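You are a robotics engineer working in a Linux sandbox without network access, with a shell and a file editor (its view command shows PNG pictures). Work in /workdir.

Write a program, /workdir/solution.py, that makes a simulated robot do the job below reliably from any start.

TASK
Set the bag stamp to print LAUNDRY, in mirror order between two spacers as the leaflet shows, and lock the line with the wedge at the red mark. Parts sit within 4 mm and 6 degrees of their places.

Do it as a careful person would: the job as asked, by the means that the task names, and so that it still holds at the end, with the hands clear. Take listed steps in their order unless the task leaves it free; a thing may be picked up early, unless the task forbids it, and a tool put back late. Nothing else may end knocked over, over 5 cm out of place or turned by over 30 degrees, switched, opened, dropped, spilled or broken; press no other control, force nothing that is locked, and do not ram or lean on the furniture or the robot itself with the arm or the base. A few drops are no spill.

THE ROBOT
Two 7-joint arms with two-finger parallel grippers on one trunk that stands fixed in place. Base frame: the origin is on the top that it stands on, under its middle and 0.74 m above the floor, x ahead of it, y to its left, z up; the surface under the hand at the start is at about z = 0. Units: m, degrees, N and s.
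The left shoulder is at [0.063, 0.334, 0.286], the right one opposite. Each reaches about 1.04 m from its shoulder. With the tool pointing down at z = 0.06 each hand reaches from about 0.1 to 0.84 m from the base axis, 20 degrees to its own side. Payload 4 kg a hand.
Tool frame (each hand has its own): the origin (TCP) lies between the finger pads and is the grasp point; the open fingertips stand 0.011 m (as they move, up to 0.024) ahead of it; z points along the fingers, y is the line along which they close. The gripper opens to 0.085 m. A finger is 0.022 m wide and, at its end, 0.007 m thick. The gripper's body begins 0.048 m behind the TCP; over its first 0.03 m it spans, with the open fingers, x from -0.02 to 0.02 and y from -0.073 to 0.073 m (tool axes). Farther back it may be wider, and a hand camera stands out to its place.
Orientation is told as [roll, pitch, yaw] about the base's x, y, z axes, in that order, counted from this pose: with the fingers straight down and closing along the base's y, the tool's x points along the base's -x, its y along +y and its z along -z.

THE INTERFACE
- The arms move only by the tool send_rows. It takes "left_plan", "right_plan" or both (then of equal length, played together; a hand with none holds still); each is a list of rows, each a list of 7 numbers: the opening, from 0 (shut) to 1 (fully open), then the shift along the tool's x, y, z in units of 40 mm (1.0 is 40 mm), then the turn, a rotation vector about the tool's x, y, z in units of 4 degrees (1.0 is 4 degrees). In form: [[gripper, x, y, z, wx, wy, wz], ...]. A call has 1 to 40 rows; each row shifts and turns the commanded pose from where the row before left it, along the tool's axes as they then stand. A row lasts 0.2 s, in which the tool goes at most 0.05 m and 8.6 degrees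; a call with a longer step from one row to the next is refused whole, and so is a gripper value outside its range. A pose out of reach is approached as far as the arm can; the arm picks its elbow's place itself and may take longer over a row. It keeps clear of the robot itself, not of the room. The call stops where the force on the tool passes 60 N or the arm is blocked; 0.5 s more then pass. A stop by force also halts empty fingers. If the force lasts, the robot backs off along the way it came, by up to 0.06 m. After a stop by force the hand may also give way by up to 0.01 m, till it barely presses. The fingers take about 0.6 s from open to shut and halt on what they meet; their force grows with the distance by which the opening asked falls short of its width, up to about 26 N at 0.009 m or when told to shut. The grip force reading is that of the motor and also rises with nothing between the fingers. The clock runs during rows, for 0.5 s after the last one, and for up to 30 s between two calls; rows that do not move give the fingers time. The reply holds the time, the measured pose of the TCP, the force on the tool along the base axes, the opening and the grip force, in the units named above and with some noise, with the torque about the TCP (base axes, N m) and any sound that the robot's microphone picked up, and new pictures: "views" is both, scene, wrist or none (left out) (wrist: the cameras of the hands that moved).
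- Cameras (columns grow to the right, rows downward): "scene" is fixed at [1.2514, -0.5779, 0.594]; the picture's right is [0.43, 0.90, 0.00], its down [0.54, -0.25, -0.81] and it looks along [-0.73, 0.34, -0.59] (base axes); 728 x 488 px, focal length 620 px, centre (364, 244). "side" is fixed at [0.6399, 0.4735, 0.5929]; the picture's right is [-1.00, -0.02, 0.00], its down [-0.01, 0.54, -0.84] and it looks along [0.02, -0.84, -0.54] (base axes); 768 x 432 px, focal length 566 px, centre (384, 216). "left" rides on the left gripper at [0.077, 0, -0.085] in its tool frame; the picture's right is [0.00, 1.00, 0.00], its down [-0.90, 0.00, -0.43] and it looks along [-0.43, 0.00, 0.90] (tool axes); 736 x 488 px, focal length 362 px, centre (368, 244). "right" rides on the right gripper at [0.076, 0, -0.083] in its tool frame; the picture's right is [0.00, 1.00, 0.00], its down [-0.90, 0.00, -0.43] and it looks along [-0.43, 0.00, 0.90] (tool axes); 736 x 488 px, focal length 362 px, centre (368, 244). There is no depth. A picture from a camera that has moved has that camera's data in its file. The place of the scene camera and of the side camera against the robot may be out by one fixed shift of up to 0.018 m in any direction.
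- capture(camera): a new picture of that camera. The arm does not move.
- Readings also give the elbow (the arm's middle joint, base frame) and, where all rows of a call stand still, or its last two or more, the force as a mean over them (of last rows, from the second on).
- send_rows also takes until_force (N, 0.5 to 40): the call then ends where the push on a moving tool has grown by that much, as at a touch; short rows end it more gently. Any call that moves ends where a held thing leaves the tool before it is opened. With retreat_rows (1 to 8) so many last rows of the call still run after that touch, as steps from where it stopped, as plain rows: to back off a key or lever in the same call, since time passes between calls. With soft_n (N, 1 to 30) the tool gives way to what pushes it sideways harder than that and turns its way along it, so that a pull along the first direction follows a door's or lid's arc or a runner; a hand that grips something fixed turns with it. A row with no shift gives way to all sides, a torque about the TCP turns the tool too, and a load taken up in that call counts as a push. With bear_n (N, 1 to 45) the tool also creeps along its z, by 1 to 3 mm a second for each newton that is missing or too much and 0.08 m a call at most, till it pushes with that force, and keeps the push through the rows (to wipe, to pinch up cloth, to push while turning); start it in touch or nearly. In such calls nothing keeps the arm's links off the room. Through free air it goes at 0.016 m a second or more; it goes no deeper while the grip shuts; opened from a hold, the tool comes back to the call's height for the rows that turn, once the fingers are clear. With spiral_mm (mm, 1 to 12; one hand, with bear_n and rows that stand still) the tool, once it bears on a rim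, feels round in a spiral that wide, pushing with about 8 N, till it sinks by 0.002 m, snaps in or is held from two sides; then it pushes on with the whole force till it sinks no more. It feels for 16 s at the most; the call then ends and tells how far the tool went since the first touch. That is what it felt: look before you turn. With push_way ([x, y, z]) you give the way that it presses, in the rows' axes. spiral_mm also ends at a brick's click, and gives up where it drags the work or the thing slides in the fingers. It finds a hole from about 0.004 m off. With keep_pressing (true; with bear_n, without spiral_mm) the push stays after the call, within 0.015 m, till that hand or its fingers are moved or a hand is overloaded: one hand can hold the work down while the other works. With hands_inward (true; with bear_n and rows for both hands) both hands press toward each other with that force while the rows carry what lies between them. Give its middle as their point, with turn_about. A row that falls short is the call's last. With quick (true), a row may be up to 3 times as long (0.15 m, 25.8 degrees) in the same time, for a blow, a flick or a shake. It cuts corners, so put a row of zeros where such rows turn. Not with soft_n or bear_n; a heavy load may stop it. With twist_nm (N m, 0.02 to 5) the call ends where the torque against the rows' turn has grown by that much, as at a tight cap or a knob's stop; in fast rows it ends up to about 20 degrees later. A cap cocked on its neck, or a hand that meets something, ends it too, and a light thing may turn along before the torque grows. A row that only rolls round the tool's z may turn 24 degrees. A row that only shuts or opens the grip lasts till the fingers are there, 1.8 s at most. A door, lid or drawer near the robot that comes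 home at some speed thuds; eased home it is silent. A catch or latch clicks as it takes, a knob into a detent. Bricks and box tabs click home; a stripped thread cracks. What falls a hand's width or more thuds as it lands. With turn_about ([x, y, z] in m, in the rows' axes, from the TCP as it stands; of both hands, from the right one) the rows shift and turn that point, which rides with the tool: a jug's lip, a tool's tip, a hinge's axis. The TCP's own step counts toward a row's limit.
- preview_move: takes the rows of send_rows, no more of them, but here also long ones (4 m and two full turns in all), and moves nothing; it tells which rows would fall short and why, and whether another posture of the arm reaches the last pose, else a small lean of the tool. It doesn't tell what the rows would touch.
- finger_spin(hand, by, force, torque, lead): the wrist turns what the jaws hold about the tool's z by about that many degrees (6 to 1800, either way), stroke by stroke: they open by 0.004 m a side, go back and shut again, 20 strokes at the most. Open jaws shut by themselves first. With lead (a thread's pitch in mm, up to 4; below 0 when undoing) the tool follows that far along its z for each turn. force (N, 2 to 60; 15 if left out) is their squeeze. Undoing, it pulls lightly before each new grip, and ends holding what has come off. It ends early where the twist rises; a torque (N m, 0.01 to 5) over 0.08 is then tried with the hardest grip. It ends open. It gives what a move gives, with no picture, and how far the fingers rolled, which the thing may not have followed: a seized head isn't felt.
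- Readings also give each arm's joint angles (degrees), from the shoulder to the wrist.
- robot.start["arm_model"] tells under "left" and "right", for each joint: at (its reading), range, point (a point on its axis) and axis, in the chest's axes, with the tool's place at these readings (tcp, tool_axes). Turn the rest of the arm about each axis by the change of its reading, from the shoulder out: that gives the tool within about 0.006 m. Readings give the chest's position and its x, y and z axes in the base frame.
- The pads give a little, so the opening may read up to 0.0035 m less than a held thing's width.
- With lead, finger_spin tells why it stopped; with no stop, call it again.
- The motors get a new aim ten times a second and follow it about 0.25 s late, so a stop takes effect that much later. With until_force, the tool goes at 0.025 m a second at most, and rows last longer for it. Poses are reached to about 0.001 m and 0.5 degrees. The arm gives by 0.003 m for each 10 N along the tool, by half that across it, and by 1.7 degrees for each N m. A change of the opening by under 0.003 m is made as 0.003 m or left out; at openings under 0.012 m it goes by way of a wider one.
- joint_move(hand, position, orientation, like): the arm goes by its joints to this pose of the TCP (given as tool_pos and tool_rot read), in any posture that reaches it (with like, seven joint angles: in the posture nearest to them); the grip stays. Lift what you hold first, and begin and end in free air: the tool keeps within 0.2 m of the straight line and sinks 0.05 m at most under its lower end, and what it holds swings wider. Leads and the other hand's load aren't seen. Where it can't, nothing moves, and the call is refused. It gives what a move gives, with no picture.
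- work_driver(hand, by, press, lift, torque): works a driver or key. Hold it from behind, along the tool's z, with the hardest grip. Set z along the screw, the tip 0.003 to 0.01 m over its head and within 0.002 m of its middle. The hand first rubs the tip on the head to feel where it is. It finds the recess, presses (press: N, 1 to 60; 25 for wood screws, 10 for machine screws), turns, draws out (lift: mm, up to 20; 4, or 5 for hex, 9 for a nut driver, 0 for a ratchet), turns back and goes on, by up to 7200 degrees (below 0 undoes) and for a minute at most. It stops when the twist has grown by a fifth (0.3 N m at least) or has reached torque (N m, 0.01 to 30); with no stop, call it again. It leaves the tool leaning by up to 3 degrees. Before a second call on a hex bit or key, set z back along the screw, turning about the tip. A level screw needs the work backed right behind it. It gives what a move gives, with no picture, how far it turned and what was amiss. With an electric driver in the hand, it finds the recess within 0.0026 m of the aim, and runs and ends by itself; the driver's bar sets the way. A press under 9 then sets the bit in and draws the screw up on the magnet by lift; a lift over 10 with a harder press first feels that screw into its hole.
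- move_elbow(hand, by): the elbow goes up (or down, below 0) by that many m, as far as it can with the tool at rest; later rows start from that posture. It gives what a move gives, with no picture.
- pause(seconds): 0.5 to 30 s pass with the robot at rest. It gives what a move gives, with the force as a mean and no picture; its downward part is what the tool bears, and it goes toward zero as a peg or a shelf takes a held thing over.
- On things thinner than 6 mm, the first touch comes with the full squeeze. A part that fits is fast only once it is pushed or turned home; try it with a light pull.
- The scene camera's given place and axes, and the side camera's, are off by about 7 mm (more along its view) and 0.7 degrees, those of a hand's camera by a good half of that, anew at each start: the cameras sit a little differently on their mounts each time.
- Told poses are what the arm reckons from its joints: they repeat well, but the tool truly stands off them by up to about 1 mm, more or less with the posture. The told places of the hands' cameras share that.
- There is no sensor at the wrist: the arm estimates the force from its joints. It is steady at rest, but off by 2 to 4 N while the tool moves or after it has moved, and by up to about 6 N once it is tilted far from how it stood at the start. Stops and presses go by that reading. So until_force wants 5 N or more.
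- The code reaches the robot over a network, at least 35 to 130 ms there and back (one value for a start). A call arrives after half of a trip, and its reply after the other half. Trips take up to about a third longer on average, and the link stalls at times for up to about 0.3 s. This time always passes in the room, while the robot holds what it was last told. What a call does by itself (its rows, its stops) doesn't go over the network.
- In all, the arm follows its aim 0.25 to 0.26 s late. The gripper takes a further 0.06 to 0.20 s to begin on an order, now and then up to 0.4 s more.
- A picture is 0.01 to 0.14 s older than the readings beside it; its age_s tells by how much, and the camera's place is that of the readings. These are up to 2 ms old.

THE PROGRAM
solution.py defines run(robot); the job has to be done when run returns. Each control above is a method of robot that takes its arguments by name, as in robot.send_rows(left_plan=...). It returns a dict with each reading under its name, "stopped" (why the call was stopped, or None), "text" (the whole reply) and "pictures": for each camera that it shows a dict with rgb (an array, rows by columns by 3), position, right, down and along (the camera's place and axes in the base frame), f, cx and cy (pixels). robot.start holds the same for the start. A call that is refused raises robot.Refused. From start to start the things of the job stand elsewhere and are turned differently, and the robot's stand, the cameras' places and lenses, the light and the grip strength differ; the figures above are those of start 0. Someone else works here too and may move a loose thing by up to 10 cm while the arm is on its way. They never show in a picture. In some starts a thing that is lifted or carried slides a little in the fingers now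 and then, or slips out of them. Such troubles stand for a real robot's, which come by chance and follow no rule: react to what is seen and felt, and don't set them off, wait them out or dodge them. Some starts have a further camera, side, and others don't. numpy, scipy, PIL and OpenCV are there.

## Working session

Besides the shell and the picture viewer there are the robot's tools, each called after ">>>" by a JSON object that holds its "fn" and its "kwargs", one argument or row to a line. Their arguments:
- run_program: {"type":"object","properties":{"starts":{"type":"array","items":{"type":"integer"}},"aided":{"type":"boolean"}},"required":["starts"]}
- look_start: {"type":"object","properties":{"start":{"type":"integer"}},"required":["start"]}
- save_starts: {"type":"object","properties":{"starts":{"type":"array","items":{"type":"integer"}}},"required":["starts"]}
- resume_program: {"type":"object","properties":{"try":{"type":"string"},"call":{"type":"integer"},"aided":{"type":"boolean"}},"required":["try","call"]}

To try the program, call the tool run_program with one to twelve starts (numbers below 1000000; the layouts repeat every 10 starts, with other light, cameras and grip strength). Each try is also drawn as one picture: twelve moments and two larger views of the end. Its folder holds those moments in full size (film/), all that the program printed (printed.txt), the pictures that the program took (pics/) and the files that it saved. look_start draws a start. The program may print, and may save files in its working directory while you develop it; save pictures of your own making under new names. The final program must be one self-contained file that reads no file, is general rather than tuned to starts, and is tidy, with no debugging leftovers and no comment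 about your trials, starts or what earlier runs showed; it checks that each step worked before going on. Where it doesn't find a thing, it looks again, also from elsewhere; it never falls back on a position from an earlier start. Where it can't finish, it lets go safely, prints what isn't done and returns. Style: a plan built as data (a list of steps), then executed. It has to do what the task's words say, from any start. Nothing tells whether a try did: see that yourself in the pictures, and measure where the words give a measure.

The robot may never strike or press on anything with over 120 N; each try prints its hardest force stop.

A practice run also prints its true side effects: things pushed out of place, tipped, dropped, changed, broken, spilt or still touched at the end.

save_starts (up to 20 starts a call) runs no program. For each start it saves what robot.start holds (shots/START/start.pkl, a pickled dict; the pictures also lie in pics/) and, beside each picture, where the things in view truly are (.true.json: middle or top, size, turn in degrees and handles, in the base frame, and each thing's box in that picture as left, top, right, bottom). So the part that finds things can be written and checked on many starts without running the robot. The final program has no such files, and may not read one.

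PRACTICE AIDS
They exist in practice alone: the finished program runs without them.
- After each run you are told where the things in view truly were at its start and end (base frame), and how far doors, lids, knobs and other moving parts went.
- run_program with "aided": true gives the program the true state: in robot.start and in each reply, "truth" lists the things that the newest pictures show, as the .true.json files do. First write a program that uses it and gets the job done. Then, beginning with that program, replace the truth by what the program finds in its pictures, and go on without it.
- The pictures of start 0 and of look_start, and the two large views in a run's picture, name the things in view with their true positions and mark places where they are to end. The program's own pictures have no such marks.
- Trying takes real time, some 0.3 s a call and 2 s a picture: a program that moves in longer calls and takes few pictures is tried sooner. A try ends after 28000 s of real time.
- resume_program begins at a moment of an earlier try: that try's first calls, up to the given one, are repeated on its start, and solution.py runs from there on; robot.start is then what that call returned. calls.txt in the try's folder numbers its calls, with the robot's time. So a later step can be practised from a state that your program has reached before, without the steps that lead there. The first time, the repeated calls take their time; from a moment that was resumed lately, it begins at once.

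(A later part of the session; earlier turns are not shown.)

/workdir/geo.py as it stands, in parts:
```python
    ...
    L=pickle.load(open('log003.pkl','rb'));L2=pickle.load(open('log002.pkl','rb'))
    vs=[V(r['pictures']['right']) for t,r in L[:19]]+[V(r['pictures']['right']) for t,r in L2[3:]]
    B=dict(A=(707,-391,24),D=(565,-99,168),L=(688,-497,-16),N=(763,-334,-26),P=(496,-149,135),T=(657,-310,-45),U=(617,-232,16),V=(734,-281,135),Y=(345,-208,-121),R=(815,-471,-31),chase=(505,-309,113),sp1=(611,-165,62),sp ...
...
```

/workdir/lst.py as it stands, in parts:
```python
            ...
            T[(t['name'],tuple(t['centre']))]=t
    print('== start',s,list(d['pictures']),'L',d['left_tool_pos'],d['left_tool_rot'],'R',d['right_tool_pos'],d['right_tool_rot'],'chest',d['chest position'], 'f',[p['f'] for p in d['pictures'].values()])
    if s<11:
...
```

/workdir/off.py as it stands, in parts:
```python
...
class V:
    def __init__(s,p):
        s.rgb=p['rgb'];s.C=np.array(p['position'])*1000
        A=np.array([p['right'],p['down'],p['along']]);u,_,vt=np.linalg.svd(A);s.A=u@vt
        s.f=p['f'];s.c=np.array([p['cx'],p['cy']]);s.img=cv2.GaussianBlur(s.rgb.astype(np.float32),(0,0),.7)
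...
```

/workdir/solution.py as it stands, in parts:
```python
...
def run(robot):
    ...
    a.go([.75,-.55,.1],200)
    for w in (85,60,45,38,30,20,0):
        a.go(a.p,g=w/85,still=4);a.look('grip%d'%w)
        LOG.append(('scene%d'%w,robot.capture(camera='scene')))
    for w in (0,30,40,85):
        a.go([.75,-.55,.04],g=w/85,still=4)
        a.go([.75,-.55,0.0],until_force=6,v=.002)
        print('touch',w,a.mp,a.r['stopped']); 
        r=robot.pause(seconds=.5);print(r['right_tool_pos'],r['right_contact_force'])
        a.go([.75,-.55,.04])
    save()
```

View /workdir/v/a.png

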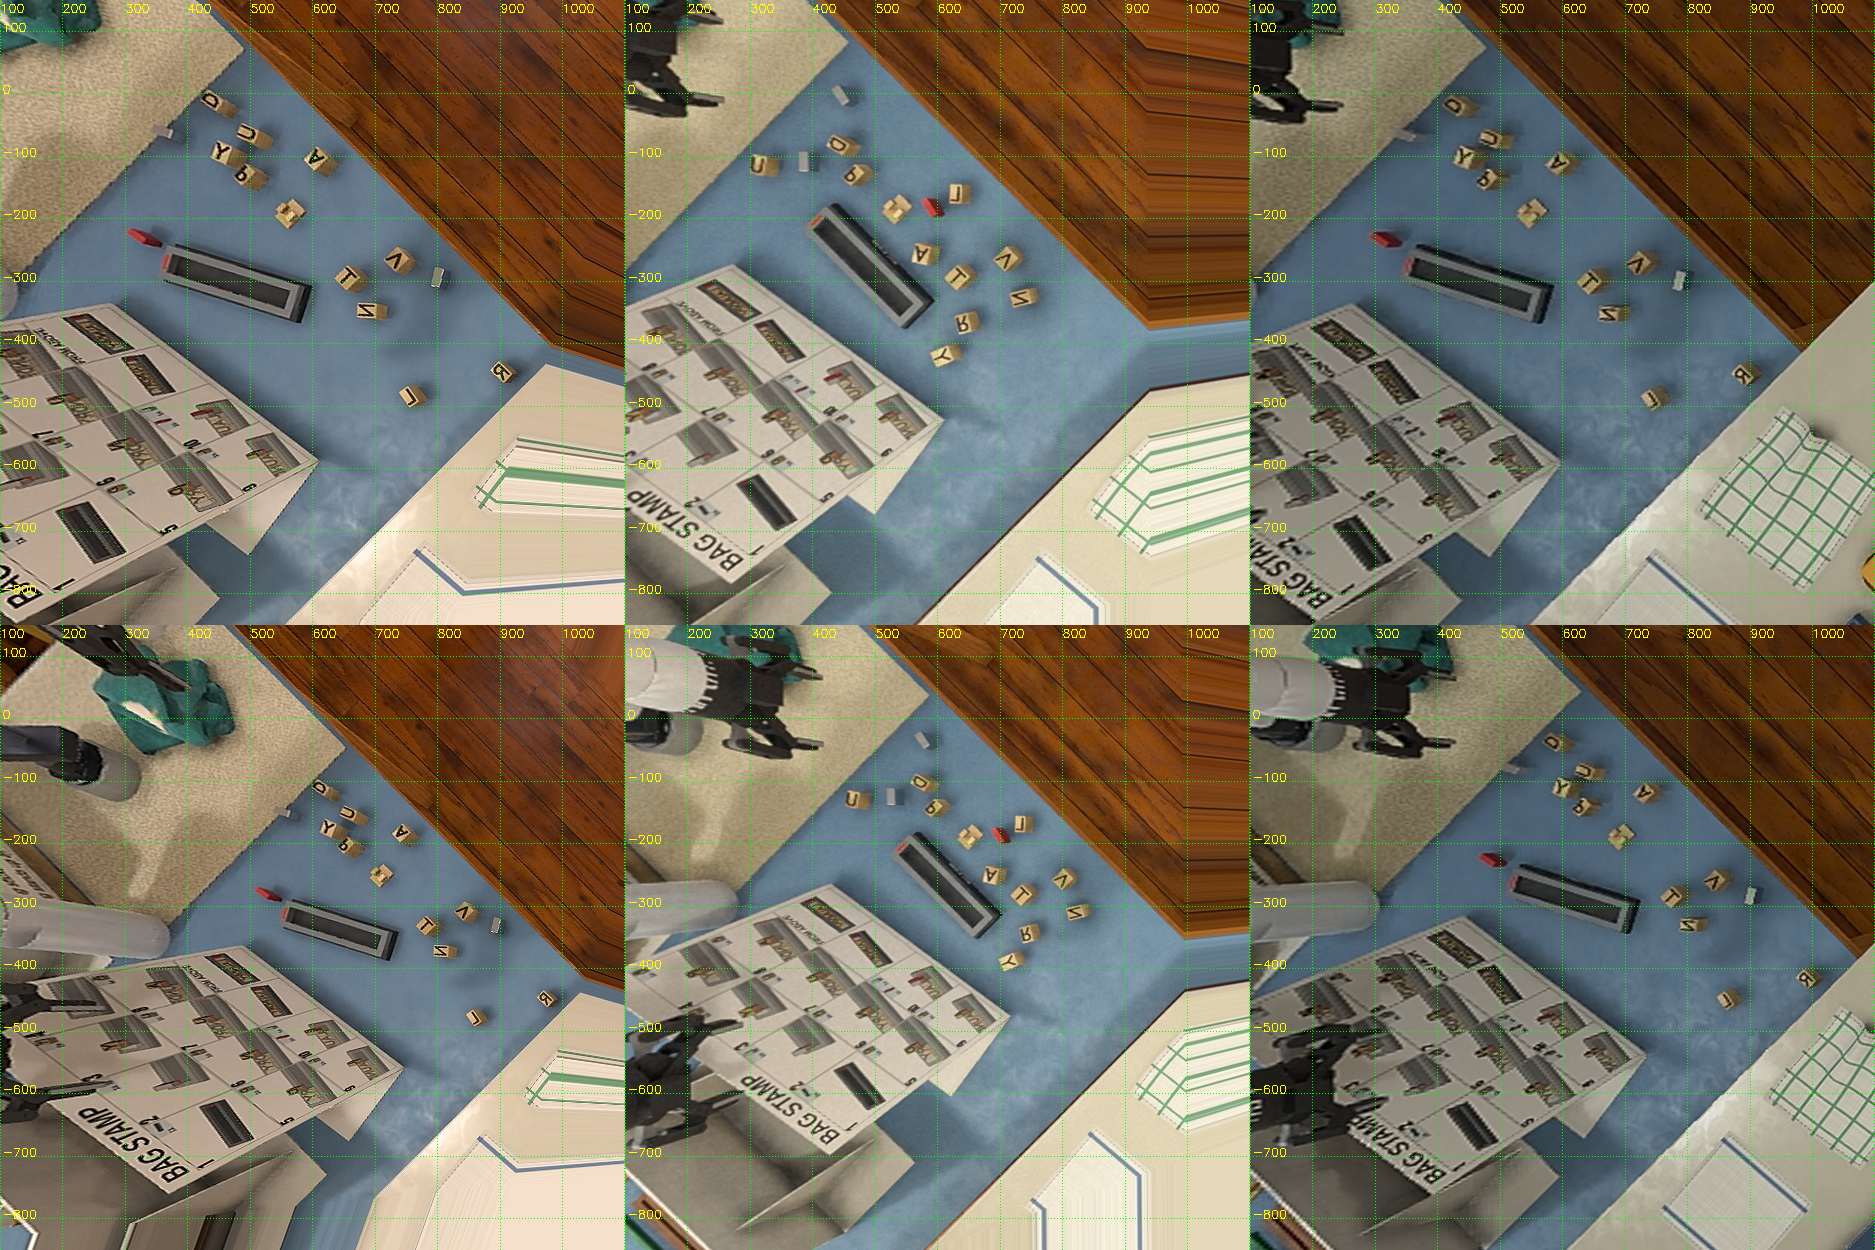

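```bash
mkdir -p /workdir/src; cd /workdir; cat > src/10_base.py <<'E'
"""Set the bag stamp to print LAUNDRY and lock the line with the wedge.

Lengths are in mm and angles in degrees; poses are 4 x 4 matrices in the base frame.
A thing's own frame stands on the middle of its foot, with x along the line of type
(toward the red mark) and y toward the head of the letters.
"""
from dataclasses import dataclass
from functools import cached_property

import cv2
import numpy as np
from scipy import ndimage
from scipy.spatial.transform import Rotation

# ---------------------------------------------------------------- the kit

LENGTH = 30.0                      # of every part, across the line
BODY, RELIEF, STROKE = 25.0, 2.0, 1.8
POCKET_X, POCKET_Y, FLOOR, RIM = 97.0, 15.7, 9.0, 21.0
WIDTH = {"L": 18, "A": 24, "U": 22, "N": 23, "D": 21, "R": 20, "Y": 25,
         "P": 19, "T": 27, "V": 26, "spacer": 14, "wedge": 10}
H = 10.5                           # half the height of a letter's centre lines
STROKES = {                        # mirrored, as they stand on the blocks
    "L": [[(5, H), (5, -H), (-5, -H)]],
    "A": [[(-8, -H), (0, H), (8, -H)], [(-5.6, -4.2), (5.6, -4.2)]],
    "U": [[(-7, H), (-7, -6.3), (-3.5, -H), (3.5, -H), (7, -6.3), (7, H)]],
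    "N": [[(-7.5, H), (-7.5, -H), (7.5, H), (7.5, -H)]],
    "D": [[(6.5, H), (-1, H), (-6.5, 5.2), (-6.5, -5.2), (-1, -H), (6.5, -H), (6.5, H)]],
    "R": [[(6, -H), (6, H), (-2.2, H), (-6, 7.3), (-6, 2.7), (-2.2, -0.4), (6, -0.4)],
          [(0, -0.4), (-6, -H)]],
    "Y": [[(-8.5, H), (0, 0), (8.5, H)], [(0, 0), (0, -H)]],
    "P": [[(5.5, -H), (5.5, H), (-2, H), (-5.5, 7.3), (-5.5, 1.7), (-2, -1.4), (5.5, -1.4)]],
    "T": [[(-9.5, H), (9.5, H)], [(0, H), (0, -H)]],
    "V": [[(-9, H), (0, -H), (9, H)]],
}
HEIGHT = {**dict.fromkeys(STROKES, BODY), "spacer": 22.0, "wedge": 24.0}
SAME_TURNED_ROUND = ("N", "spacer", "wedge")


class Trouble(Exception):
    """A step did not work, but may on another attempt."""


class GiveUp(Exception):
    """The job cannot be finished."""


# ---------------------------------------------------------------- geometry

X, Y, Z = np.eye(3)


def unit(v):
    return v / np.maximum(np.linalg.norm(v, axis=-1, keepdims=True), 1e-9)


def wrap(angle):
    return (angle + 180.0) % 360.0 - 180.0


def frame(position=(0, 0, 0), rotation=np.eye(3)):
    pose = np.eye(4)
    pose[:3, :3], pose[:3, 3] = rotation, position
    return pose


def shift(x=0.0, y=0.0, z=0.0):
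    return frame((x, y, z))


def turn(rotvec):
    return frame(rotation=Rotation.from_rotvec(rotvec, degrees=True).as_matrix())


def twist(step):
    """The pose reached by a shift (first three numbers) and a turn (last three)."""
    return shift(*step[:3]) @ turn(step[3:])


def between(a, b):
    """Shift and turn from pose a to pose b, in the axes of a."""
    d = inv(a) @ b
    return np.r_[d[:3, 3], Rotation.from_matrix(d[:3, :3]).as_rotvec(degrees=True)]


def inv(pose):
    return frame(-pose[:3, :3].T @ pose[:3, 3], pose[:3, :3].T)


def apply(pose, points):
    return np.asarray(points) @ pose[:3, :3].T + pose[:3, 3]


def standing(x, y, yaw, z=0.0):
    return shift(x, y, z) @ turn(yaw * Z)


def heading(pose):
    return np.degrees(np.arctan2(-pose[0, 1], pose[1, 1]))


def tilt(pose):
    return np.degrees(np.arccos(np.clip(pose[2, 2], -1, 1)))


def box(x0, x1, y0, y1, z0, z1):
    return np.array([[x0, y0, z0], [x1, y1, z1]], float)


def hidden_by(eye, points, pose, boxes, margin):
    """Which points lie behind one of the boxes (given in the frame pose), seen from eye."""
    back = inv(pose)
    start = apply(back, eye)
    rays = apply(back, points) - start
    rays[np.abs(rays) < 1e-9] = 1e-9
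    hidden = np.zeros(len(points), bool)
    for low, high in boxes:
        a, b = (low - margin - start) / rays, (high + margin - start) / rays
        enter, leave = np.minimum(a, b).max(1), np.maximum(a, b).min(1)
        hidden |= (enter < leave) & (enter < 1) & (leave > 0)
    return hidden


# ---------------------------------------------------------------- shapes

# What the picture does across an edge, going outward from the solid.
LIGHTER, DARKER, LESS_WARM, CHANGES = range(4)


def edge(a, b, face, other, cue, outline=True, step=2.5):
    """Sample rows: point, tangent, normals of the two faces, cue, shows as outline only."""
    a, b = np.array(a, float), np.array(b, float)
    length = np.linalg.norm(b - a)
    spots = np.linspace(1.2, length - 1.2, max(2, int(length / step)))
    return [np.r_[a + s * unit(b - a), unit(b - a), face, other, cue, outline] for s in spots]


def box_edges(solid, cue, outline=True, step=2.5, keep=lambda normal: True):
    rows = []
    for along in range(3):
        i, j = (along + 1) % 3, (along + 2) % 3
        for side_i in (0, 1):
            for side_j in (0, 1):
                ends = solid.copy()
                ends[:, i], ends[:, j] = solid[side_i, i], solid[side_j, j]
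                faces = np.eye(3)[i] * (2 * side_i - 1), np.eye(3)[j] * (2 * side_j - 1)
                if keep(faces[0] + faces[1]):
                    rows += edge(*ends, *faces, cue, outline, step)
    return rows


def segments(letter):
    return [np.array(pair, float) for line in STROKES[letter] for pair in zip(line, line[1:])]


def stroke_distance(letter, xy):
    nearest = np.inf
    for a, b in segments(letter):
        along = np.clip((xy - a) @ (b - a) / ((b - a) @ (b - a)), 0, 1)
        nearest = np.minimum(nearest, np.linalg.norm(xy - a - along[..., None] * (b - a), axis=-1))
    return nearest


def relief_edges(letter):
    rows = []
    for a, b in segments(letter):
        t = unit(b - a)
        n = np.array([-t[1], t[0]])
        spots = np.linspace(a, b, int(np.linalg.norm(b - a) / 2) + 2)
        walls = [(p, s * n) for p in spots for s in (1, -1)] + [(a, -t), (b, t)]
        for p, out in walls:
            if stroke_distance(letter, p + 3.2 * out) > 3.1:
                for z, face in ((BODY + RELIEF, Z), (BODY, -Z)):
                    rows.append(np.r_[p + STROKE * out, z, -out[1], out[0], 0, face, out, 0,
                                      LIGHTER, True])
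    return rows


class Shape:
    """The solid boxes of a thing and points on the edges that show in pictures."""

    def __init__(self, boxes, rows):
        rows = np.array(rows)
        self.boxes = boxes
        self.points, self.tangents, self.faces, self.others = np.split(rows[:, :12], 4, axis=1)
        self.cues, self.outline = rows[:, 12].astype(int), rows[:, 13] > 0


def part_box(kind, inset=0.0):
    x, y = WIDTH[kind] / 2 - inset, LENGTH / 2 - inset
    return box(-x, x, -y, y, 0, HEIGHT[kind] - inset)


def part_shape(kind):
    if kind == "spacer":
        rows = box_edges(part_box(kind, 0.2), CHANGES, outline=False, step=2)
    elif kind == "wedge":
        rows = wedge_edges()
    else:
        rows = box_edges(part_box(kind, 0.15), LESS_WARM, step=4) + relief_edges(kind)
    return Shape([part_box(kind)], rows)


def wedge_edges():
    """Straight above, tapering toward the foot."""
    x, y, top, waist, foot = WIDTH["wedge"] / 2, LENGTH / 2, HEIGHT["wedge"] - 0.2, 9.0, 3.8
    rows = box_edges(box(-x, x, -y, y, waist, top), LESS_WARM, step=2, keep=lambda n: n[2] >= 0)
    rows += box_edges(box(-foot, foot, -y, y, 0, top), LESS_WARM, step=2, keep=lambda n: n[2] < 0)
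    return rows


def chase_shape():
    base, rim = box(-111, 111, -32, 32, 0, FLOOR), box(-108, 108.8, -26.8, 26.8, FLOOR, RIM - 0.3)
    x, y, top = POCKET_X + 0.15, POCKET_Y + 0.1, RIM - 0.3
    rows = box_edges(base, LIGHTER, step=6)
    rows += box_edges(rim, CHANGES, step=4, keep=lambda n: n[2] > 0)
    for s in (1, -1):
        rows += edge((-x, s * y, top), (x, s * y, top), Z, -s * Y, DARKER, False, 4)
        rows += edge((s * x, -y, top), (s * x, y, top), Z, -s * X, DARKER, False, 2)
    for a, b, out in (((100.1, -12), (100.1, 12), -X), ((106.1, -12), (106.1, 12), X),
                      ((100.1, -12), (106.1, -12), -Y), ((100.1, 12), (106.1, 12), Y)):
        rows += edge((*a, RIM), (*b, RIM), Z, out, LESS_WARM, False, 2)
    walls = [box(-108, -x, -26.8, 26.8, FLOOR, top), box(x, 108.8, -26.8, 26.8, FLOOR, top),
             box(-x, x, -26.8, -y, FLOOR, top), box(-x, x, y, 26.8, FLOOR, top)]
    return Shape([base] + walls, rows)


SHAPES = {**{kind: part_shape(kind) for kind in WIDTH}, "chase": chase_shape()}


@dataclass(eq=False)
class Thing:
    kind: str
    pose: np.ndarray

    @property
    def shape(self):
        return SHAPES[self.kind]

    @property
    def middle(self):
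        return apply(self.pose, HEIGHT.get(self.kind, RIM) / 2 * Z)


# ---------------------------------------------------------------- the gripper

FULL_OPENING = 85.0
FINGER_WIDTH, FINGER_THICKNESS = 22.0, 7.0
POINTING_DOWN = turn(180 * Y)


def tip_length(opening):
    """How far the fingertips stand ahead of the TCP; they swing forward as they shut."""
    return np.sqrt(57.1 ** 2 - (opening / 2 - 5.3) ** 2) - 32.7


def gripper_boxes(opening):
    gap, tip = opening / 2, tip_length(opening)
    one_side = [box(-11, 11, gap, gap + 7.5, tip - 38, tip),
                box(-9, 9, gap + 5, gap + 16, tip - 40, tip - 9),
                box(-21, 21, gap - 1, 80, -75, tip - 34),
                box(-21, 21, 8, gap + 10, -75, tip - 34 - 0.25 * gap)]
    one_side[3][0, 1] = min(gap - 1, 0.72 * gap)
    other_side = [np.sort(b * [1, -1, 1], axis=0) for b in one_side]
    return one_side + other_side + [box(-38, 38, -45, 45, -140, -58)]
E
cat > src/20_view.py <<'E'


# ---------------------------------------------------------------- pictures

class Mount:
    """How the hand camera truly sits against its told place: a shift and a turn."""

    def __init__(self):
        self.error = np.zeros(6)


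class View:
    """One picture of the hand camera, with the tool's pose and opening at that time."""

    def __init__(self, picture, mount, tool, opening):
        axes = np.array([picture[name] for name in ("right", "down", "along")]).T
        self.told = frame(1000 * np.array(picture["position"]),
                          Rotation.from_matrix(axes).as_matrix())
        self.focal = picture["f"]
        self.centre = np.array([picture["cx"], picture["cy"]]) - 0.5
        self.rgb = np.asarray(picture["rgb"])
        self.mount, self.tool, self.opening = mount, tool, opening

    @cached_property
    def image(self):
        """Smoothed colours, scaled to a standard brightness."""
        image = cv2.GaussianBlur(self.rgb.astype(np.float32), (0, 0), 0.7)
        return image * np.float32(120 / max(np.percentile(image[::4, ::4].mean(2), 70), 30))

    @property
    def camera(self):
        return self.told @ twist(self.mount.error)

    def project(self, points):
        seen = apply(inv(self.camera), points)
        return self.focal * seen[..., :2] / np.maximum(seen[..., 2:], 1e-3) + self.centre

    def on_level(self, pixels, z):
        """Where the rays through these pixels meet the level z."""
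        camera = self.camera
        flat = (np.asarray(pixels, float) - self.centre) / self.focal
        rays = flat @ camera[:3, :2].T + camera[:3, 2]
        return camera[:3, 3] + rays * (z - camera[2, 3]) / np.minimum(rays[..., 2:], -1e-3)

    def sample(self, pixels, image=None):
        pixels = pixels.astype(np.float32)
        return cv2.remap(self.image if image is None else image, pixels[..., 0], pixels[..., 1],
                         cv2.INTER_CUBIC, borderMode=cv2.BORDER_REPLICATE)

    def shows(self, points, others=(), border=5):
        """Which points are in the picture, and behind neither the gripper nor other things."""
        pixels, eye = self.project(points), self.camera[:3, 3]
        size = np.array(self.rgb.shape[1::-1])
        shown = ((pixels > border) & (pixels < size - border)).all(1)
        shown &= ~hidden_by(eye, points, self.tool, gripper_boxes(self.opening), 1.0)
        for other in others:
            shown &= ~hidden_by(eye, points, other.pose, other.shape.boxes, 0.8)
        return shown

    def edges(self, thing, others=()):
        """The thing's visible edge samples: their numbers, pixels and outward directions."""
        shape, pose = thing.shape, thing.pose
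        eye = self.camera[:3, 3]
        toward = unit(apply(inv(pose), eye) - shape.points)
        a, b = (toward * shape.faces).sum(1), (toward * shape.others).sum(1)
        facing = np.where(shape.outline, a * b < 0, np.maximum(a, b) > 0.05)
        index = np.flatnonzero(facing)
        points = apply(pose, shape.points[index])
        near = [o for o in others if o is not thing and
                np.linalg.norm(o.middle - thing.middle) < (150 if "chase" in (o.kind, thing.kind) else 70)]
        shown = self.shows(points, near) & ~hidden_by(eye, points, pose, shape.boxes, -0.5)
        index, points = index[shown], points[shown]
        pixels = self.project(points)
        along = self.project(points + 0.1 * shape.tangents[index] @ pose[:3, :3].T) - pixels
        normals = unit(along[:, ::-1] * [-1, 1])
        front = np.where((shape.outline & (b > a))[index, None], shape.faces[index], shape.others[index])
        outward = self.project(points + 0.1 * front @ pose[:3, :3].T) - pixels
        return index, pixels, normals * np.where((outward * normals).sum(1) < 0, -1, 1)[:, None]

    def find_edges(self, pixels, normals, cues, reach):
        """How far along each normal the picture shows the edge (NaN where it does not)."""
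        steps = np.arange(-reach - 1, reach + 1.01, 0.5)
        lines = pixels[:, None] + steps[:, None] * normals[:, None]
        aside = (normals[:, ::-1] * [-1, 1])[:, None]
        profile = sum(self.sample(lines + k * aside) for k in (-1, 0, 1)) / 3
        strength = edge_strength(profile[:, 2:] - profile[:, :-2], cues[:, None])
        steps = steps[1:-1]
        before, here, after = strength[:, :-2], strength[:, 1:-1], strength[:, 2:]
        peaks = np.where((here >= before) & (here >= after), here, 0)
        best = (peaks * np.exp(-0.5 * (steps[1:-1] / reach) ** 2)).argmax(1)
        a, b, c, peak = (v[np.arange(len(best)), best] for v in (before, here, after, peaks))
        offsets = steps[1:-1][best] + 0.25 * (a - c) / np.minimum(a - 2 * b + c, -1e-6)
        return np.where(peak > 3.0, offsets, np.nan)

    def support(self, thing, others=(), within=1.2):
        """The share of the thing's visible edge samples that the picture bears out; their count."""
        index, pixels, normals = self.edges(thing, others)
        if not len(index):
            return 0.0, 0
        offsets = self.find_edges(pixels, normals, thing.shape.cues[index], 2)
        return float(np.mean(np.abs(offsets) < within)), len(index)


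def edge_strength(change, cues):
    light = change.mean(-1)
    return np.select([cues == LIGHTER, cues == DARKER, cues == LESS_WARM],
                     [light, -light, change[..., 2] - change[..., 0]],
                     np.linalg.norm(change, axis=-1) / np.sqrt(3))


# Spreads of a pose's six numbers (shift, turn) before a fit.
ON_TABLE = np.array([20, 20, 0.15, 0.05, 0.05, 20])
IN_POCKET = np.array([5, 2, 3, 1, 2, 3])
IN_FINGERS = np.array([3, 0.7, 1.5, 0.3, 2, 0.7])
MOUNT_SPREAD = np.array([4, 4, 4, 0.5, 0.5, 0.5])
EDGE_NOISE = 1.0                   # pixels; neighbouring samples err together


def pixel_jacobian(view, pose, points, normals):
    """How far the points move along their normals (pixels) as the frame pose is twisted."""
    camera = view.camera
    seen = apply(inv(camera), points)
    slope = np.c_[normals, -(normals * seen[:, :2]).sum(1) / seen[:, 2]] * view.focal / seen[:, 2:]
    slope = slope @ camera[:3, :3].T @ pose[:3, :3]
    return np.c_[slope, np.radians(np.cross(apply(inv(pose), points), slope))]


def edge_errors(view, thing, others, reach):
    """Edge samples found in the picture: their points, normals and offsets in pixels."""
    index, pixels, normals = view.edges(thing, others)
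    if not len(index):
        return np.zeros((0, 3)), np.zeros((0, 2)), np.zeros(0)
    offsets = view.find_edges(pixels, normals, thing.shape.cues[index], reach)
    found = np.isfinite(offsets)
    return apply(thing.pose, thing.shape.points[index[found]]), normals[found], offsets[found]


def robust_step(jacobian, offsets, spread, so_far, scale):
    """Least squares step that discounts stray edges and stays near the starting values."""
    step = np.zeros(len(spread))
    for _ in range(5):
        weights = 1 / (1 + ((offsets - jacobian @ step) / scale) ** 2) / EDGE_NOISE ** 2
        weighted = jacobian.T * weights
        step = np.linalg.solve(weighted @ jacobian + np.diag(spread ** -2.0),
                               weighted @ offsets - so_far / spread ** 2)
    return step


def refine(thing, views, others=(), spread=ON_TABLE, reaches=(4, 3, 2, 2)):
    """Move the thing until its edges lie on those in the pictures."""
    origin = frame(thing.middle, thing.pose[:3, :3]) if spread is IN_FINGERS else thing.pose
    origin = origin if spread is not ON_TABLE else shift(*thing.middle)
    hold, total = inv(origin) @ thing.pose, np.zeros(6)
    for reach in reaches:
        jacobians, errors = [], []
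        for view in views:
            points, normals, offsets = edge_errors(view, thing, others, reach)
            jacobians.append(pixel_jacobian(view, origin @ twist(total), points, normals))
            errors.append(offsets)
        total += robust_step(np.vstack(jacobians), np.concatenate(errors), spread, total, reach / 3)
        thing.pose = origin @ twist(total) @ hold


def calibrate(mount, views, things, reaches):
    """Fit the camera's mount together with the things that the views share."""
    spread = np.r_[MOUNT_SPREAD, np.tile(ON_TABLE * [1, 1, 0.1, 0.1, 0.1, 1], len(things))]
    for reach in reaches:
        jacobians, errors = [], []
        for view in views:
            for k, thing in enumerate(things, 1):
                points, normals, offsets = edge_errors(view, thing, things, reach)
                jacobian = np.zeros((len(offsets), len(spread)))
                jacobian[:, :6] = -pixel_jacobian(view, view.camera, points, normals)
                jacobian[:, 6 * k:6 * k + 6] = pixel_jacobian(view, thing.pose, points, normals)
                jacobians.append(jacobian)
                errors.append(offsets)
        so_far = np.r_[mount.error, np.zeros(6 * len(things))]
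        step = robust_step(np.vstack(jacobians), np.concatenate(errors), spread, so_far, reach / 3)
        mount.error = mount.error + step[:6]
        for k, thing in enumerate(things, 1):
            thing.pose = thing.pose @ twist(step[6 * k:6 * k + 6])
E
cat > src/40_arm.py <<'E'


# ---------------------------------------------------------------- the arm

def tool_pose(position, yaw, lean=0.0):
    """Fingers down, the camera looking toward yaw; leaning swings the wrist that way."""
    return shift(*position) @ turn(yaw * Z) @ turn(lean * Y) @ POINTING_DOWN


class Arm:
    """One hand, moved along straight lines; it keeps track of the pose last commanded."""

    def __init__(self, robot, side):
        self.robot, self.side = robot, side
        self.mount = Mount()
        self.read(robot.start)
        self.aim, self.asked = self.pose, FULL_OPENING
        model = robot.start["arm_model"][side]
        chest = np.array(robot.start["chest position"])
        self.shoulder = 1000 * (chest + [*model["point"][0][:2], model["point"][1][2]])
        self.yaw = heading(self.pose)

    def read(self, reply):
        rotation = Rotation.from_euler("xyz", reply[f"{self.side}_tool_rot"], degrees=True)
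        position = 1000 * np.array(reply[f"{self.side}_tool_pos"])
        self.pose = frame(position, rotation.as_matrix()) @ POINTING_DOWN
        self.opening = 1000 * reply[f"{self.side}_grip_width"]
        self.force = np.array(reply[f"{self.side}_contact_force"])

    @property
    def position(self):
        return self.pose[:3, 3]

    def send(self, rows, **options):
        """Play the rows; tell why they were stopped, if they were."""
        for first in range(0, len(rows), 40):
            reply = self.robot.send_rows(**{f"{self.side}_plan": rows[first:first + 40]}, **options)
            self.read(reply)
            if reply["stopped"]:
                return reply["stopped"]
        return None

    def row(self, step=np.zeros(6)):
        return [self.asked / FULL_OPENING, *(step[:3] / 40).tolist(), *(step[3:] / 4).tolist()]

    def follow(self, poses, pace=40.0, **options):
        rows, here, length = [], self.aim, 0.0
        for goal in poses:
            step = between(here, goal)
            distance = np.linalg.norm(step[:3])
            count = int(np.ceil(max(distance / pace, np.linalg.norm(step[3:]) / 8.0, 1)))
            way = [here @ twist(step * k / count) for k in range(count + 1)]
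            rows += [self.row(between(a, b)) for a, b in zip(way, way[1:])]
            here, length = goal, length + distance + 3 * np.linalg.norm(step[3:])
        stopped = self.send(rows, **options)
        trust = 1.0 if stopped else np.clip(length / 150, 0.3, 1.0)
        self.aim = here @ twist(trust * between(here, self.pose))
        self.yaw += wrap(heading(self.pose) - self.yaw)
        return stopped

    def grip(self, opening):
        self.asked = float(np.clip(opening, 0, FULL_OPENING))
        self.send([self.row()])

    def look(self):
        picture = self.robot.capture(camera=self.side)["pictures"][self.side]
        return View(picture, self.mount, self.pose, self.opening)
E
cat > hooks.py <<'E'


# ======== dev hooks
import pickle as _pickle, traceback as _tb
class _Rec:
    def __init__(s, robot):
        s._r = robot; s.start = robot.start; s.Refused = robot.Refused; s.log = []; s.n = 0; s.last = robot.start; s.truth = robot.start.get('truth')
    def __getattr__(s, name):
        f = getattr(s._r, name)
        def call(**kw):
            r = f(**kw); s.n += 1
            q = {k: v for k, v in r.items() if k != 'pictures'}
            q['pictures'] = {c: {**{k: v for k, v in p.items() if k != 'rgb'}, 'png': cv2.imencode('.png', p['rgb'])[1]} for c, p in r.get('pictures', {}).items()}
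            s.log.append((name, kw, q))
            if r.get('truth'): s.truth = r['truth']
            if 't' in r: s.last = r
            if r.get('stopped'): print('   [%d] STOPPED: %s' % (s.n, r['stopped']))
            for line in r['text'].split('\n'):
                if line and not line.startswith(('t:', 'left', 'right', 'chest', 'taken', 'stopped')): print('   [%d] TEXT: %s' % (s.n, line))
            return r
        return call
_run = run
def run(robot):
    rec = _Rec(robot)
    try:
        _run(rec)
    except Exception:
        print(_tb.format_exc())
    finally:
        _pickle.dump((robot.start, rec.log), open('rec.pkl', 'wb'))
E
cat > xp1.py <<'E'


def fmt(p): return np.round(p, 2).tolist()
def truths(robot):
    out = []
    for t in robot.truth:
        n = t['name'].split()
        k = n[1].upper() if n[0] == 'letter' else {'spacer': 'spacer', 'locking': 'wedge', 'stamp': 'chase'}.get(n[0])
        if k: out.append(Thing(k, standing(t['centre'][0] * 1000, t['centre'][1] * 1000, t['yaw'])))
    return out
def go(arm, pos, yaw, lean=0, **kw):
    n = int(abs(yaw - arm.yaw) // 60) + 1
    p0 = arm.aim[:3, 3]
    r = arm.follow([tool_pose(p0 + (np.array(pos) - p0) * (i + 1) / n, arm.yaw + (yaw - arm.yaw) * (i + 1) / n, lean) for i in range(n)], **kw)
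    arm.yaw = yaw + wrap(heading(arm.pose) - yaw)
    return r
def unwrap(arm, pos, yaw):
    az = np.degrees(np.arctan2(pos[1] - arm.shoulder[1], pos[0] - arm.shoulder[0]))
    return az + (yaw - az) % 360, abs((yaw - az) % 360 - 180)
def run(robot):
    arm, left = Arm(robot, 'right'), Arm(robot, 'left')
    left.follow([tool_pose((400, 300, 330), 0)])
    go(arm, [*arm.position[:2], 330], 0)
    go(arm, [520, -280, 300], 60)
    robot.capture(camera='scene')
    things = truths(robot)
    chase = [t for t in things if t.kind == 'chase'][0]
    views = []
    for yaw, z in ((60, 250), (120, 130), (200, 130), (280, 130)):
        go(arm, [*(chase.middle[:2] + [50, 50]), z], yaw); views.append(arm.look())
    calibrate(arm.mount, views[:1], things, (10, 8, 6, 4))
    calibrate(arm.mount, views, things, (8, 6, 5, 4, 3, 2, 2))
    print('mount', fmt(arm.mount.error), [[round(v.support(t, things)[0], 2) for t in things] for v in views])
    line, end = [], -POCKET_X
    for kind in ['spacer', 'Y', 'R', 'D', 'N', 'U', 'A', 'L', 'spacer', 'wedge']:
        print('=====', kind, 'call', robot.n)
        w, h = WIDTH[kind], HEIGHT[kind]
        for attempt in range(3):
            robot.capture(camera='scene')
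            cands = [t for t in truths(robot) if t.kind == kind and np.abs(apply(inv(chase.pose), t.middle)[:2] / [100, 20]).max() > 1]
            if not cands: cands = [t for t in things if t.kind == kind and t not in line]
            part = min(cands, key=lambda t: t.middle[0])
            opts = [(a, b) for a in (0, 180) for b in (0, 180) if a == b or kind in SAME_TURNED_ROUND]
            a, b = min(opts, key=lambda o: max(unwrap(arm, part.middle, heading(part.pose) + o[0])[1], unwrap(arm, chase.middle, heading(chase.pose) + o[1])[1]))
            if a != b: part.pose = part.pose @ turn(180 * Z); a = b
            yaw = unwrap(arm, part.middle, heading(part.pose) + a)[0]
            arm.asked = 40
            go(arm, [*part.middle[:2], 75], yaw)
            view = arm.look(); p0 = part.pose
            refine(part, [view], reaches=(6, 4, 3, 2, 2)); s = view.support(part)
            print('part', fmt(between(p0, part.pose)), s)
            if s[0] > .5: break
        off = max(0, (FINGER_WIDTH - w) / 2 + 1.5) if line else 0
        depth = h + FLOOR - RIM - 2.0
        grasp = part.pose @ shift(off, 0, h - depth + tip_length(29)) @ turn(a * Z) @ POINTING_DOWN
        arm.follow([shift(z=15) @ grasp]); arm.follow([grasp], until_force=6)
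        print('at grasp', fmt(between(grasp, arm.pose)), arm.force)
        arm.grip(20); print('width', arm.opening, robot.last['right_gripper_force'], arm.force, fmt(between(grasp, arm.pose)))
        hold = inv(arm.pose) @ part.pose
        hold = frame([hold[0, 3], 0, hold[2, 3]], np.round(hold[:3, :3]))
        def in_hand(view):
            part.pose = arm.pose @ hold; p0 = part.pose
            refine(part, [view], [chase] + line, IN_FINGERS)
            print('  in hand', fmt(between(p0, part.pose)), view.support(part, [chase] + line), 'w', arm.opening)
            return inv(arm.pose) @ part.pose
        in_hand(arm.look())
        go(arm, [*arm.aim[:2, 3], arm.aim[2, 3] + 50], yaw)
        in_hand(arm.look())
        gap = 2.5 if kind != 'wedge' else (POCKET_X - end - w) / 2
        slot = lambda z, gap: chase.pose @ shift(end + gap + w / 2, 0, z)
        target = slot(50, gap) @ inv(hold)
        go(arm, target[:3, 3], unwrap(arm, target[:3, 3], heading(target))[0])
        for z in (RIM + 2.5, RIM + 2.5):
            view = arm.look(); hold2 = in_hand(view); p0 = chase.pose
            refine(chase, [view], line + [part]); print('  chase', fmt(between(p0, chase.pose)), view.support(chase, line + [part]))
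            for t in line: t.pose = chase.pose @ inv(p0) @ t.pose
            target = slot(z, gap) @ inv(hold2)
            arm.follow([target], pace=15); print('  err', fmt(between(target, arm.pose)))
        target = slot(FLOOR + 1, gap) @ inv(hold2)
        st = arm.follow([target], pace=3, until_force=6); print('  in', fmt(between(target, arm.pose)), arm.force)
        if kind != 'wedge':
            target = slot(FLOOR + 1, -0.3) @ inv(hold2)
            st = arm.follow([target], pace=1, until_force=6); print('  slid', fmt(between(target, arm.pose)), arm.force); gap = -0.3
        target = slot(FLOOR - 3, gap) @ inv(hold2)
        st = arm.follow([target], pace=1, until_force=6); print('  down', fmt(between(slot(FLOOR, gap) @ inv(hold2), arm.pose)), arm.force)
        if kind == 'wedge':
            in_hand(arm.look())
            st = arm.follow([shift(z=-10) @ arm.aim], pace=1, until_force=20); print('  push', fmt(between(slot(FLOOR, gap) @ inv(hold2), arm.pose)), arm.force)
            in_hand(arm.look())
        arm.grip(38)
        arm.follow([shift(z=35) @ arm.aim])
        view = arm.look(); p0 = chase.pose
        part.pose = slot(FLOOR, max(gap, 0)); line.append(part)
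        refine(chase, [view], line); print('  chase', fmt(between(p0, chase.pose)), view.support(chase, line))
        for t in line:
            t.pose = chase.pose @ inv(p0) @ t.pose
            if view.support(t, [chase] + line)[1] > 20:
                refine(t, [view], [chase] + line, IN_POCKET); print('   ', t.kind, fmt(between(chase.pose, t.pose)), view.support(t, [chase] + line))
        end = between(chase.pose, part.pose)[0] + w / 2
    arm.grip(85)
    for yaw in (90, 180, 270):
        go(arm, [*(chase.middle[:2]), 100], yaw); arm.look()
E
cat src/10_base.py src/20_view.py src/40_arm.py xp1.py hooks.py > solution.py; python3 -c "import solution"
cat > dv.py <<'E'
"""offline helpers"""
import pickle,cv2,numpy as np,importlib,sys,glob
def build():
    src=''.join(open(f).read() for f in sorted(glob.glob('/workdir/src/*.py')))
    open('/workdir/core.py','w').write(src)
build()
from core import *
import core
def draw(view,things,scale=1,grip=False,color=(0,255,0)):
    im=cv2.resize(view.rgb,None,fx=scale,fy=scale,interpolation=cv2.INTER_CUBIC)
    if grip:
        g=np.stack(np.meshgrid(np.arange(0,736,3),np.arange(0,488,3)),-1).reshape(-1,2)
        P=apply(view.camera,np.c_[(g-view.centre)/view.focal,np.ones(len(g))]*300)
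        for u in g[~view.shows(P,border=-5)]: im[int(u[1]*scale),int(u[0]*scale)]=(255,0,255)
    for t in things:
        i,px,n=view.edges(t,things)
        if not len(i): continue
        o=view.find_edges(px,n,t.shape.cues[i],2)
        for p,e,nn in zip(px,o,n):
            c=color if abs(e)<1.2 else (255,0,0)
            q=tuple(np.round(((p+.5)*scale-.5)*16).astype(int))
            cv2.circle(im,q,16 if scale>1 else 8,c,-1,cv2.LINE_AA,4)
    return im
def save(ims,f,cols=2):
    h=max(i.shape[0] for i in ims);w=max(i.shape[1] for i in ims)
    M=np.zeros((h*((len(ims)+cols-1)//cols),w*cols,3),np.uint8)
    for k,i in enumerate(ims): M[k//cols*h:k//cols*h+i.shape[0],k%cols*w:k%cols*w+i.shape[1]]=i
    cv2.imwrite(f,M[...,::-1])
def load(run,mount=None):
    """views by call number"""
    start,log=pickle.load(open(glob.glob(f'/workdir/runs/{run}*/rec.pkl')[0],'rb'))
    mount=mount or Mount();last=start;out={}
    for n,(name,kw,r) in enumerate(log,1):
        if 't' in r: last=r
        if 'right' in r['pictures']:
            p=dict(r['pictures']['right']);p['rgb']=cv2.imdecode(p['png'],1)
            tool=frame(1000*np.array(last['right_tool_pos']),Rotation.from_euler('xyz',last['right_tool_rot'],degrees=True).as_matrix())@POINTING_DOWN
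            out[n]=View(p,mount,tool,1000*last['right_grip_width']);out[n].truth=r.get('truth');out[n].n=n
    return out,start,log
E
python3 - <<'E'
from dv import *
L=pickle.load(open('log003.pkl','rb'));m,ps,g,dv=pickle.load(open('geo.pkl','rb'))
mount=Mount();mount.error=np.r_[m[:3],-m[3:6]]
things=[Thing({'sp1':'spacer','sp2':'spacer'}.get(k,k),standing(*p)) for k,p in ps.items()]
def mk(r,w):
    p=r['pictures']['right'];v=View(p,mount,None,w)
    nominal=frame((76,0,-83),np.array([[0,1,0],[-.9033,0,-.4292],[-.4292,0,.9033]]).T)
    v.tool=v.told@inv(nominal);return v
L2=pickle.load(open('log002.pkl','rb'))
vs=[mk(L2[3][1],85),mk(L2[6][1],85),mk(L[25][1],38.5),mk(L2[14][1],85)]
for v in vs: print([(t.kind,round(v.support(t,things)[0],2)) for t in things if v.support(t,things)[1]>10])
save([draw(v,things,1.3,True) for v in vs],'v/a.png')
E
```

```text
[('P', 1.0), ('T', 1.0), ('U', 1.0), ('Y', 1.0), ('chase', 0.9), ('spacer', 0.53)]
[('P', 0.59), ('chase', 0.87), ('spacer', 0.9)]
[('A', 0.89), ('L', 0.93), ('R', 0.98)]
[('P', 0.84), ('U', 0.98), ('spacer', 0.88)]
```

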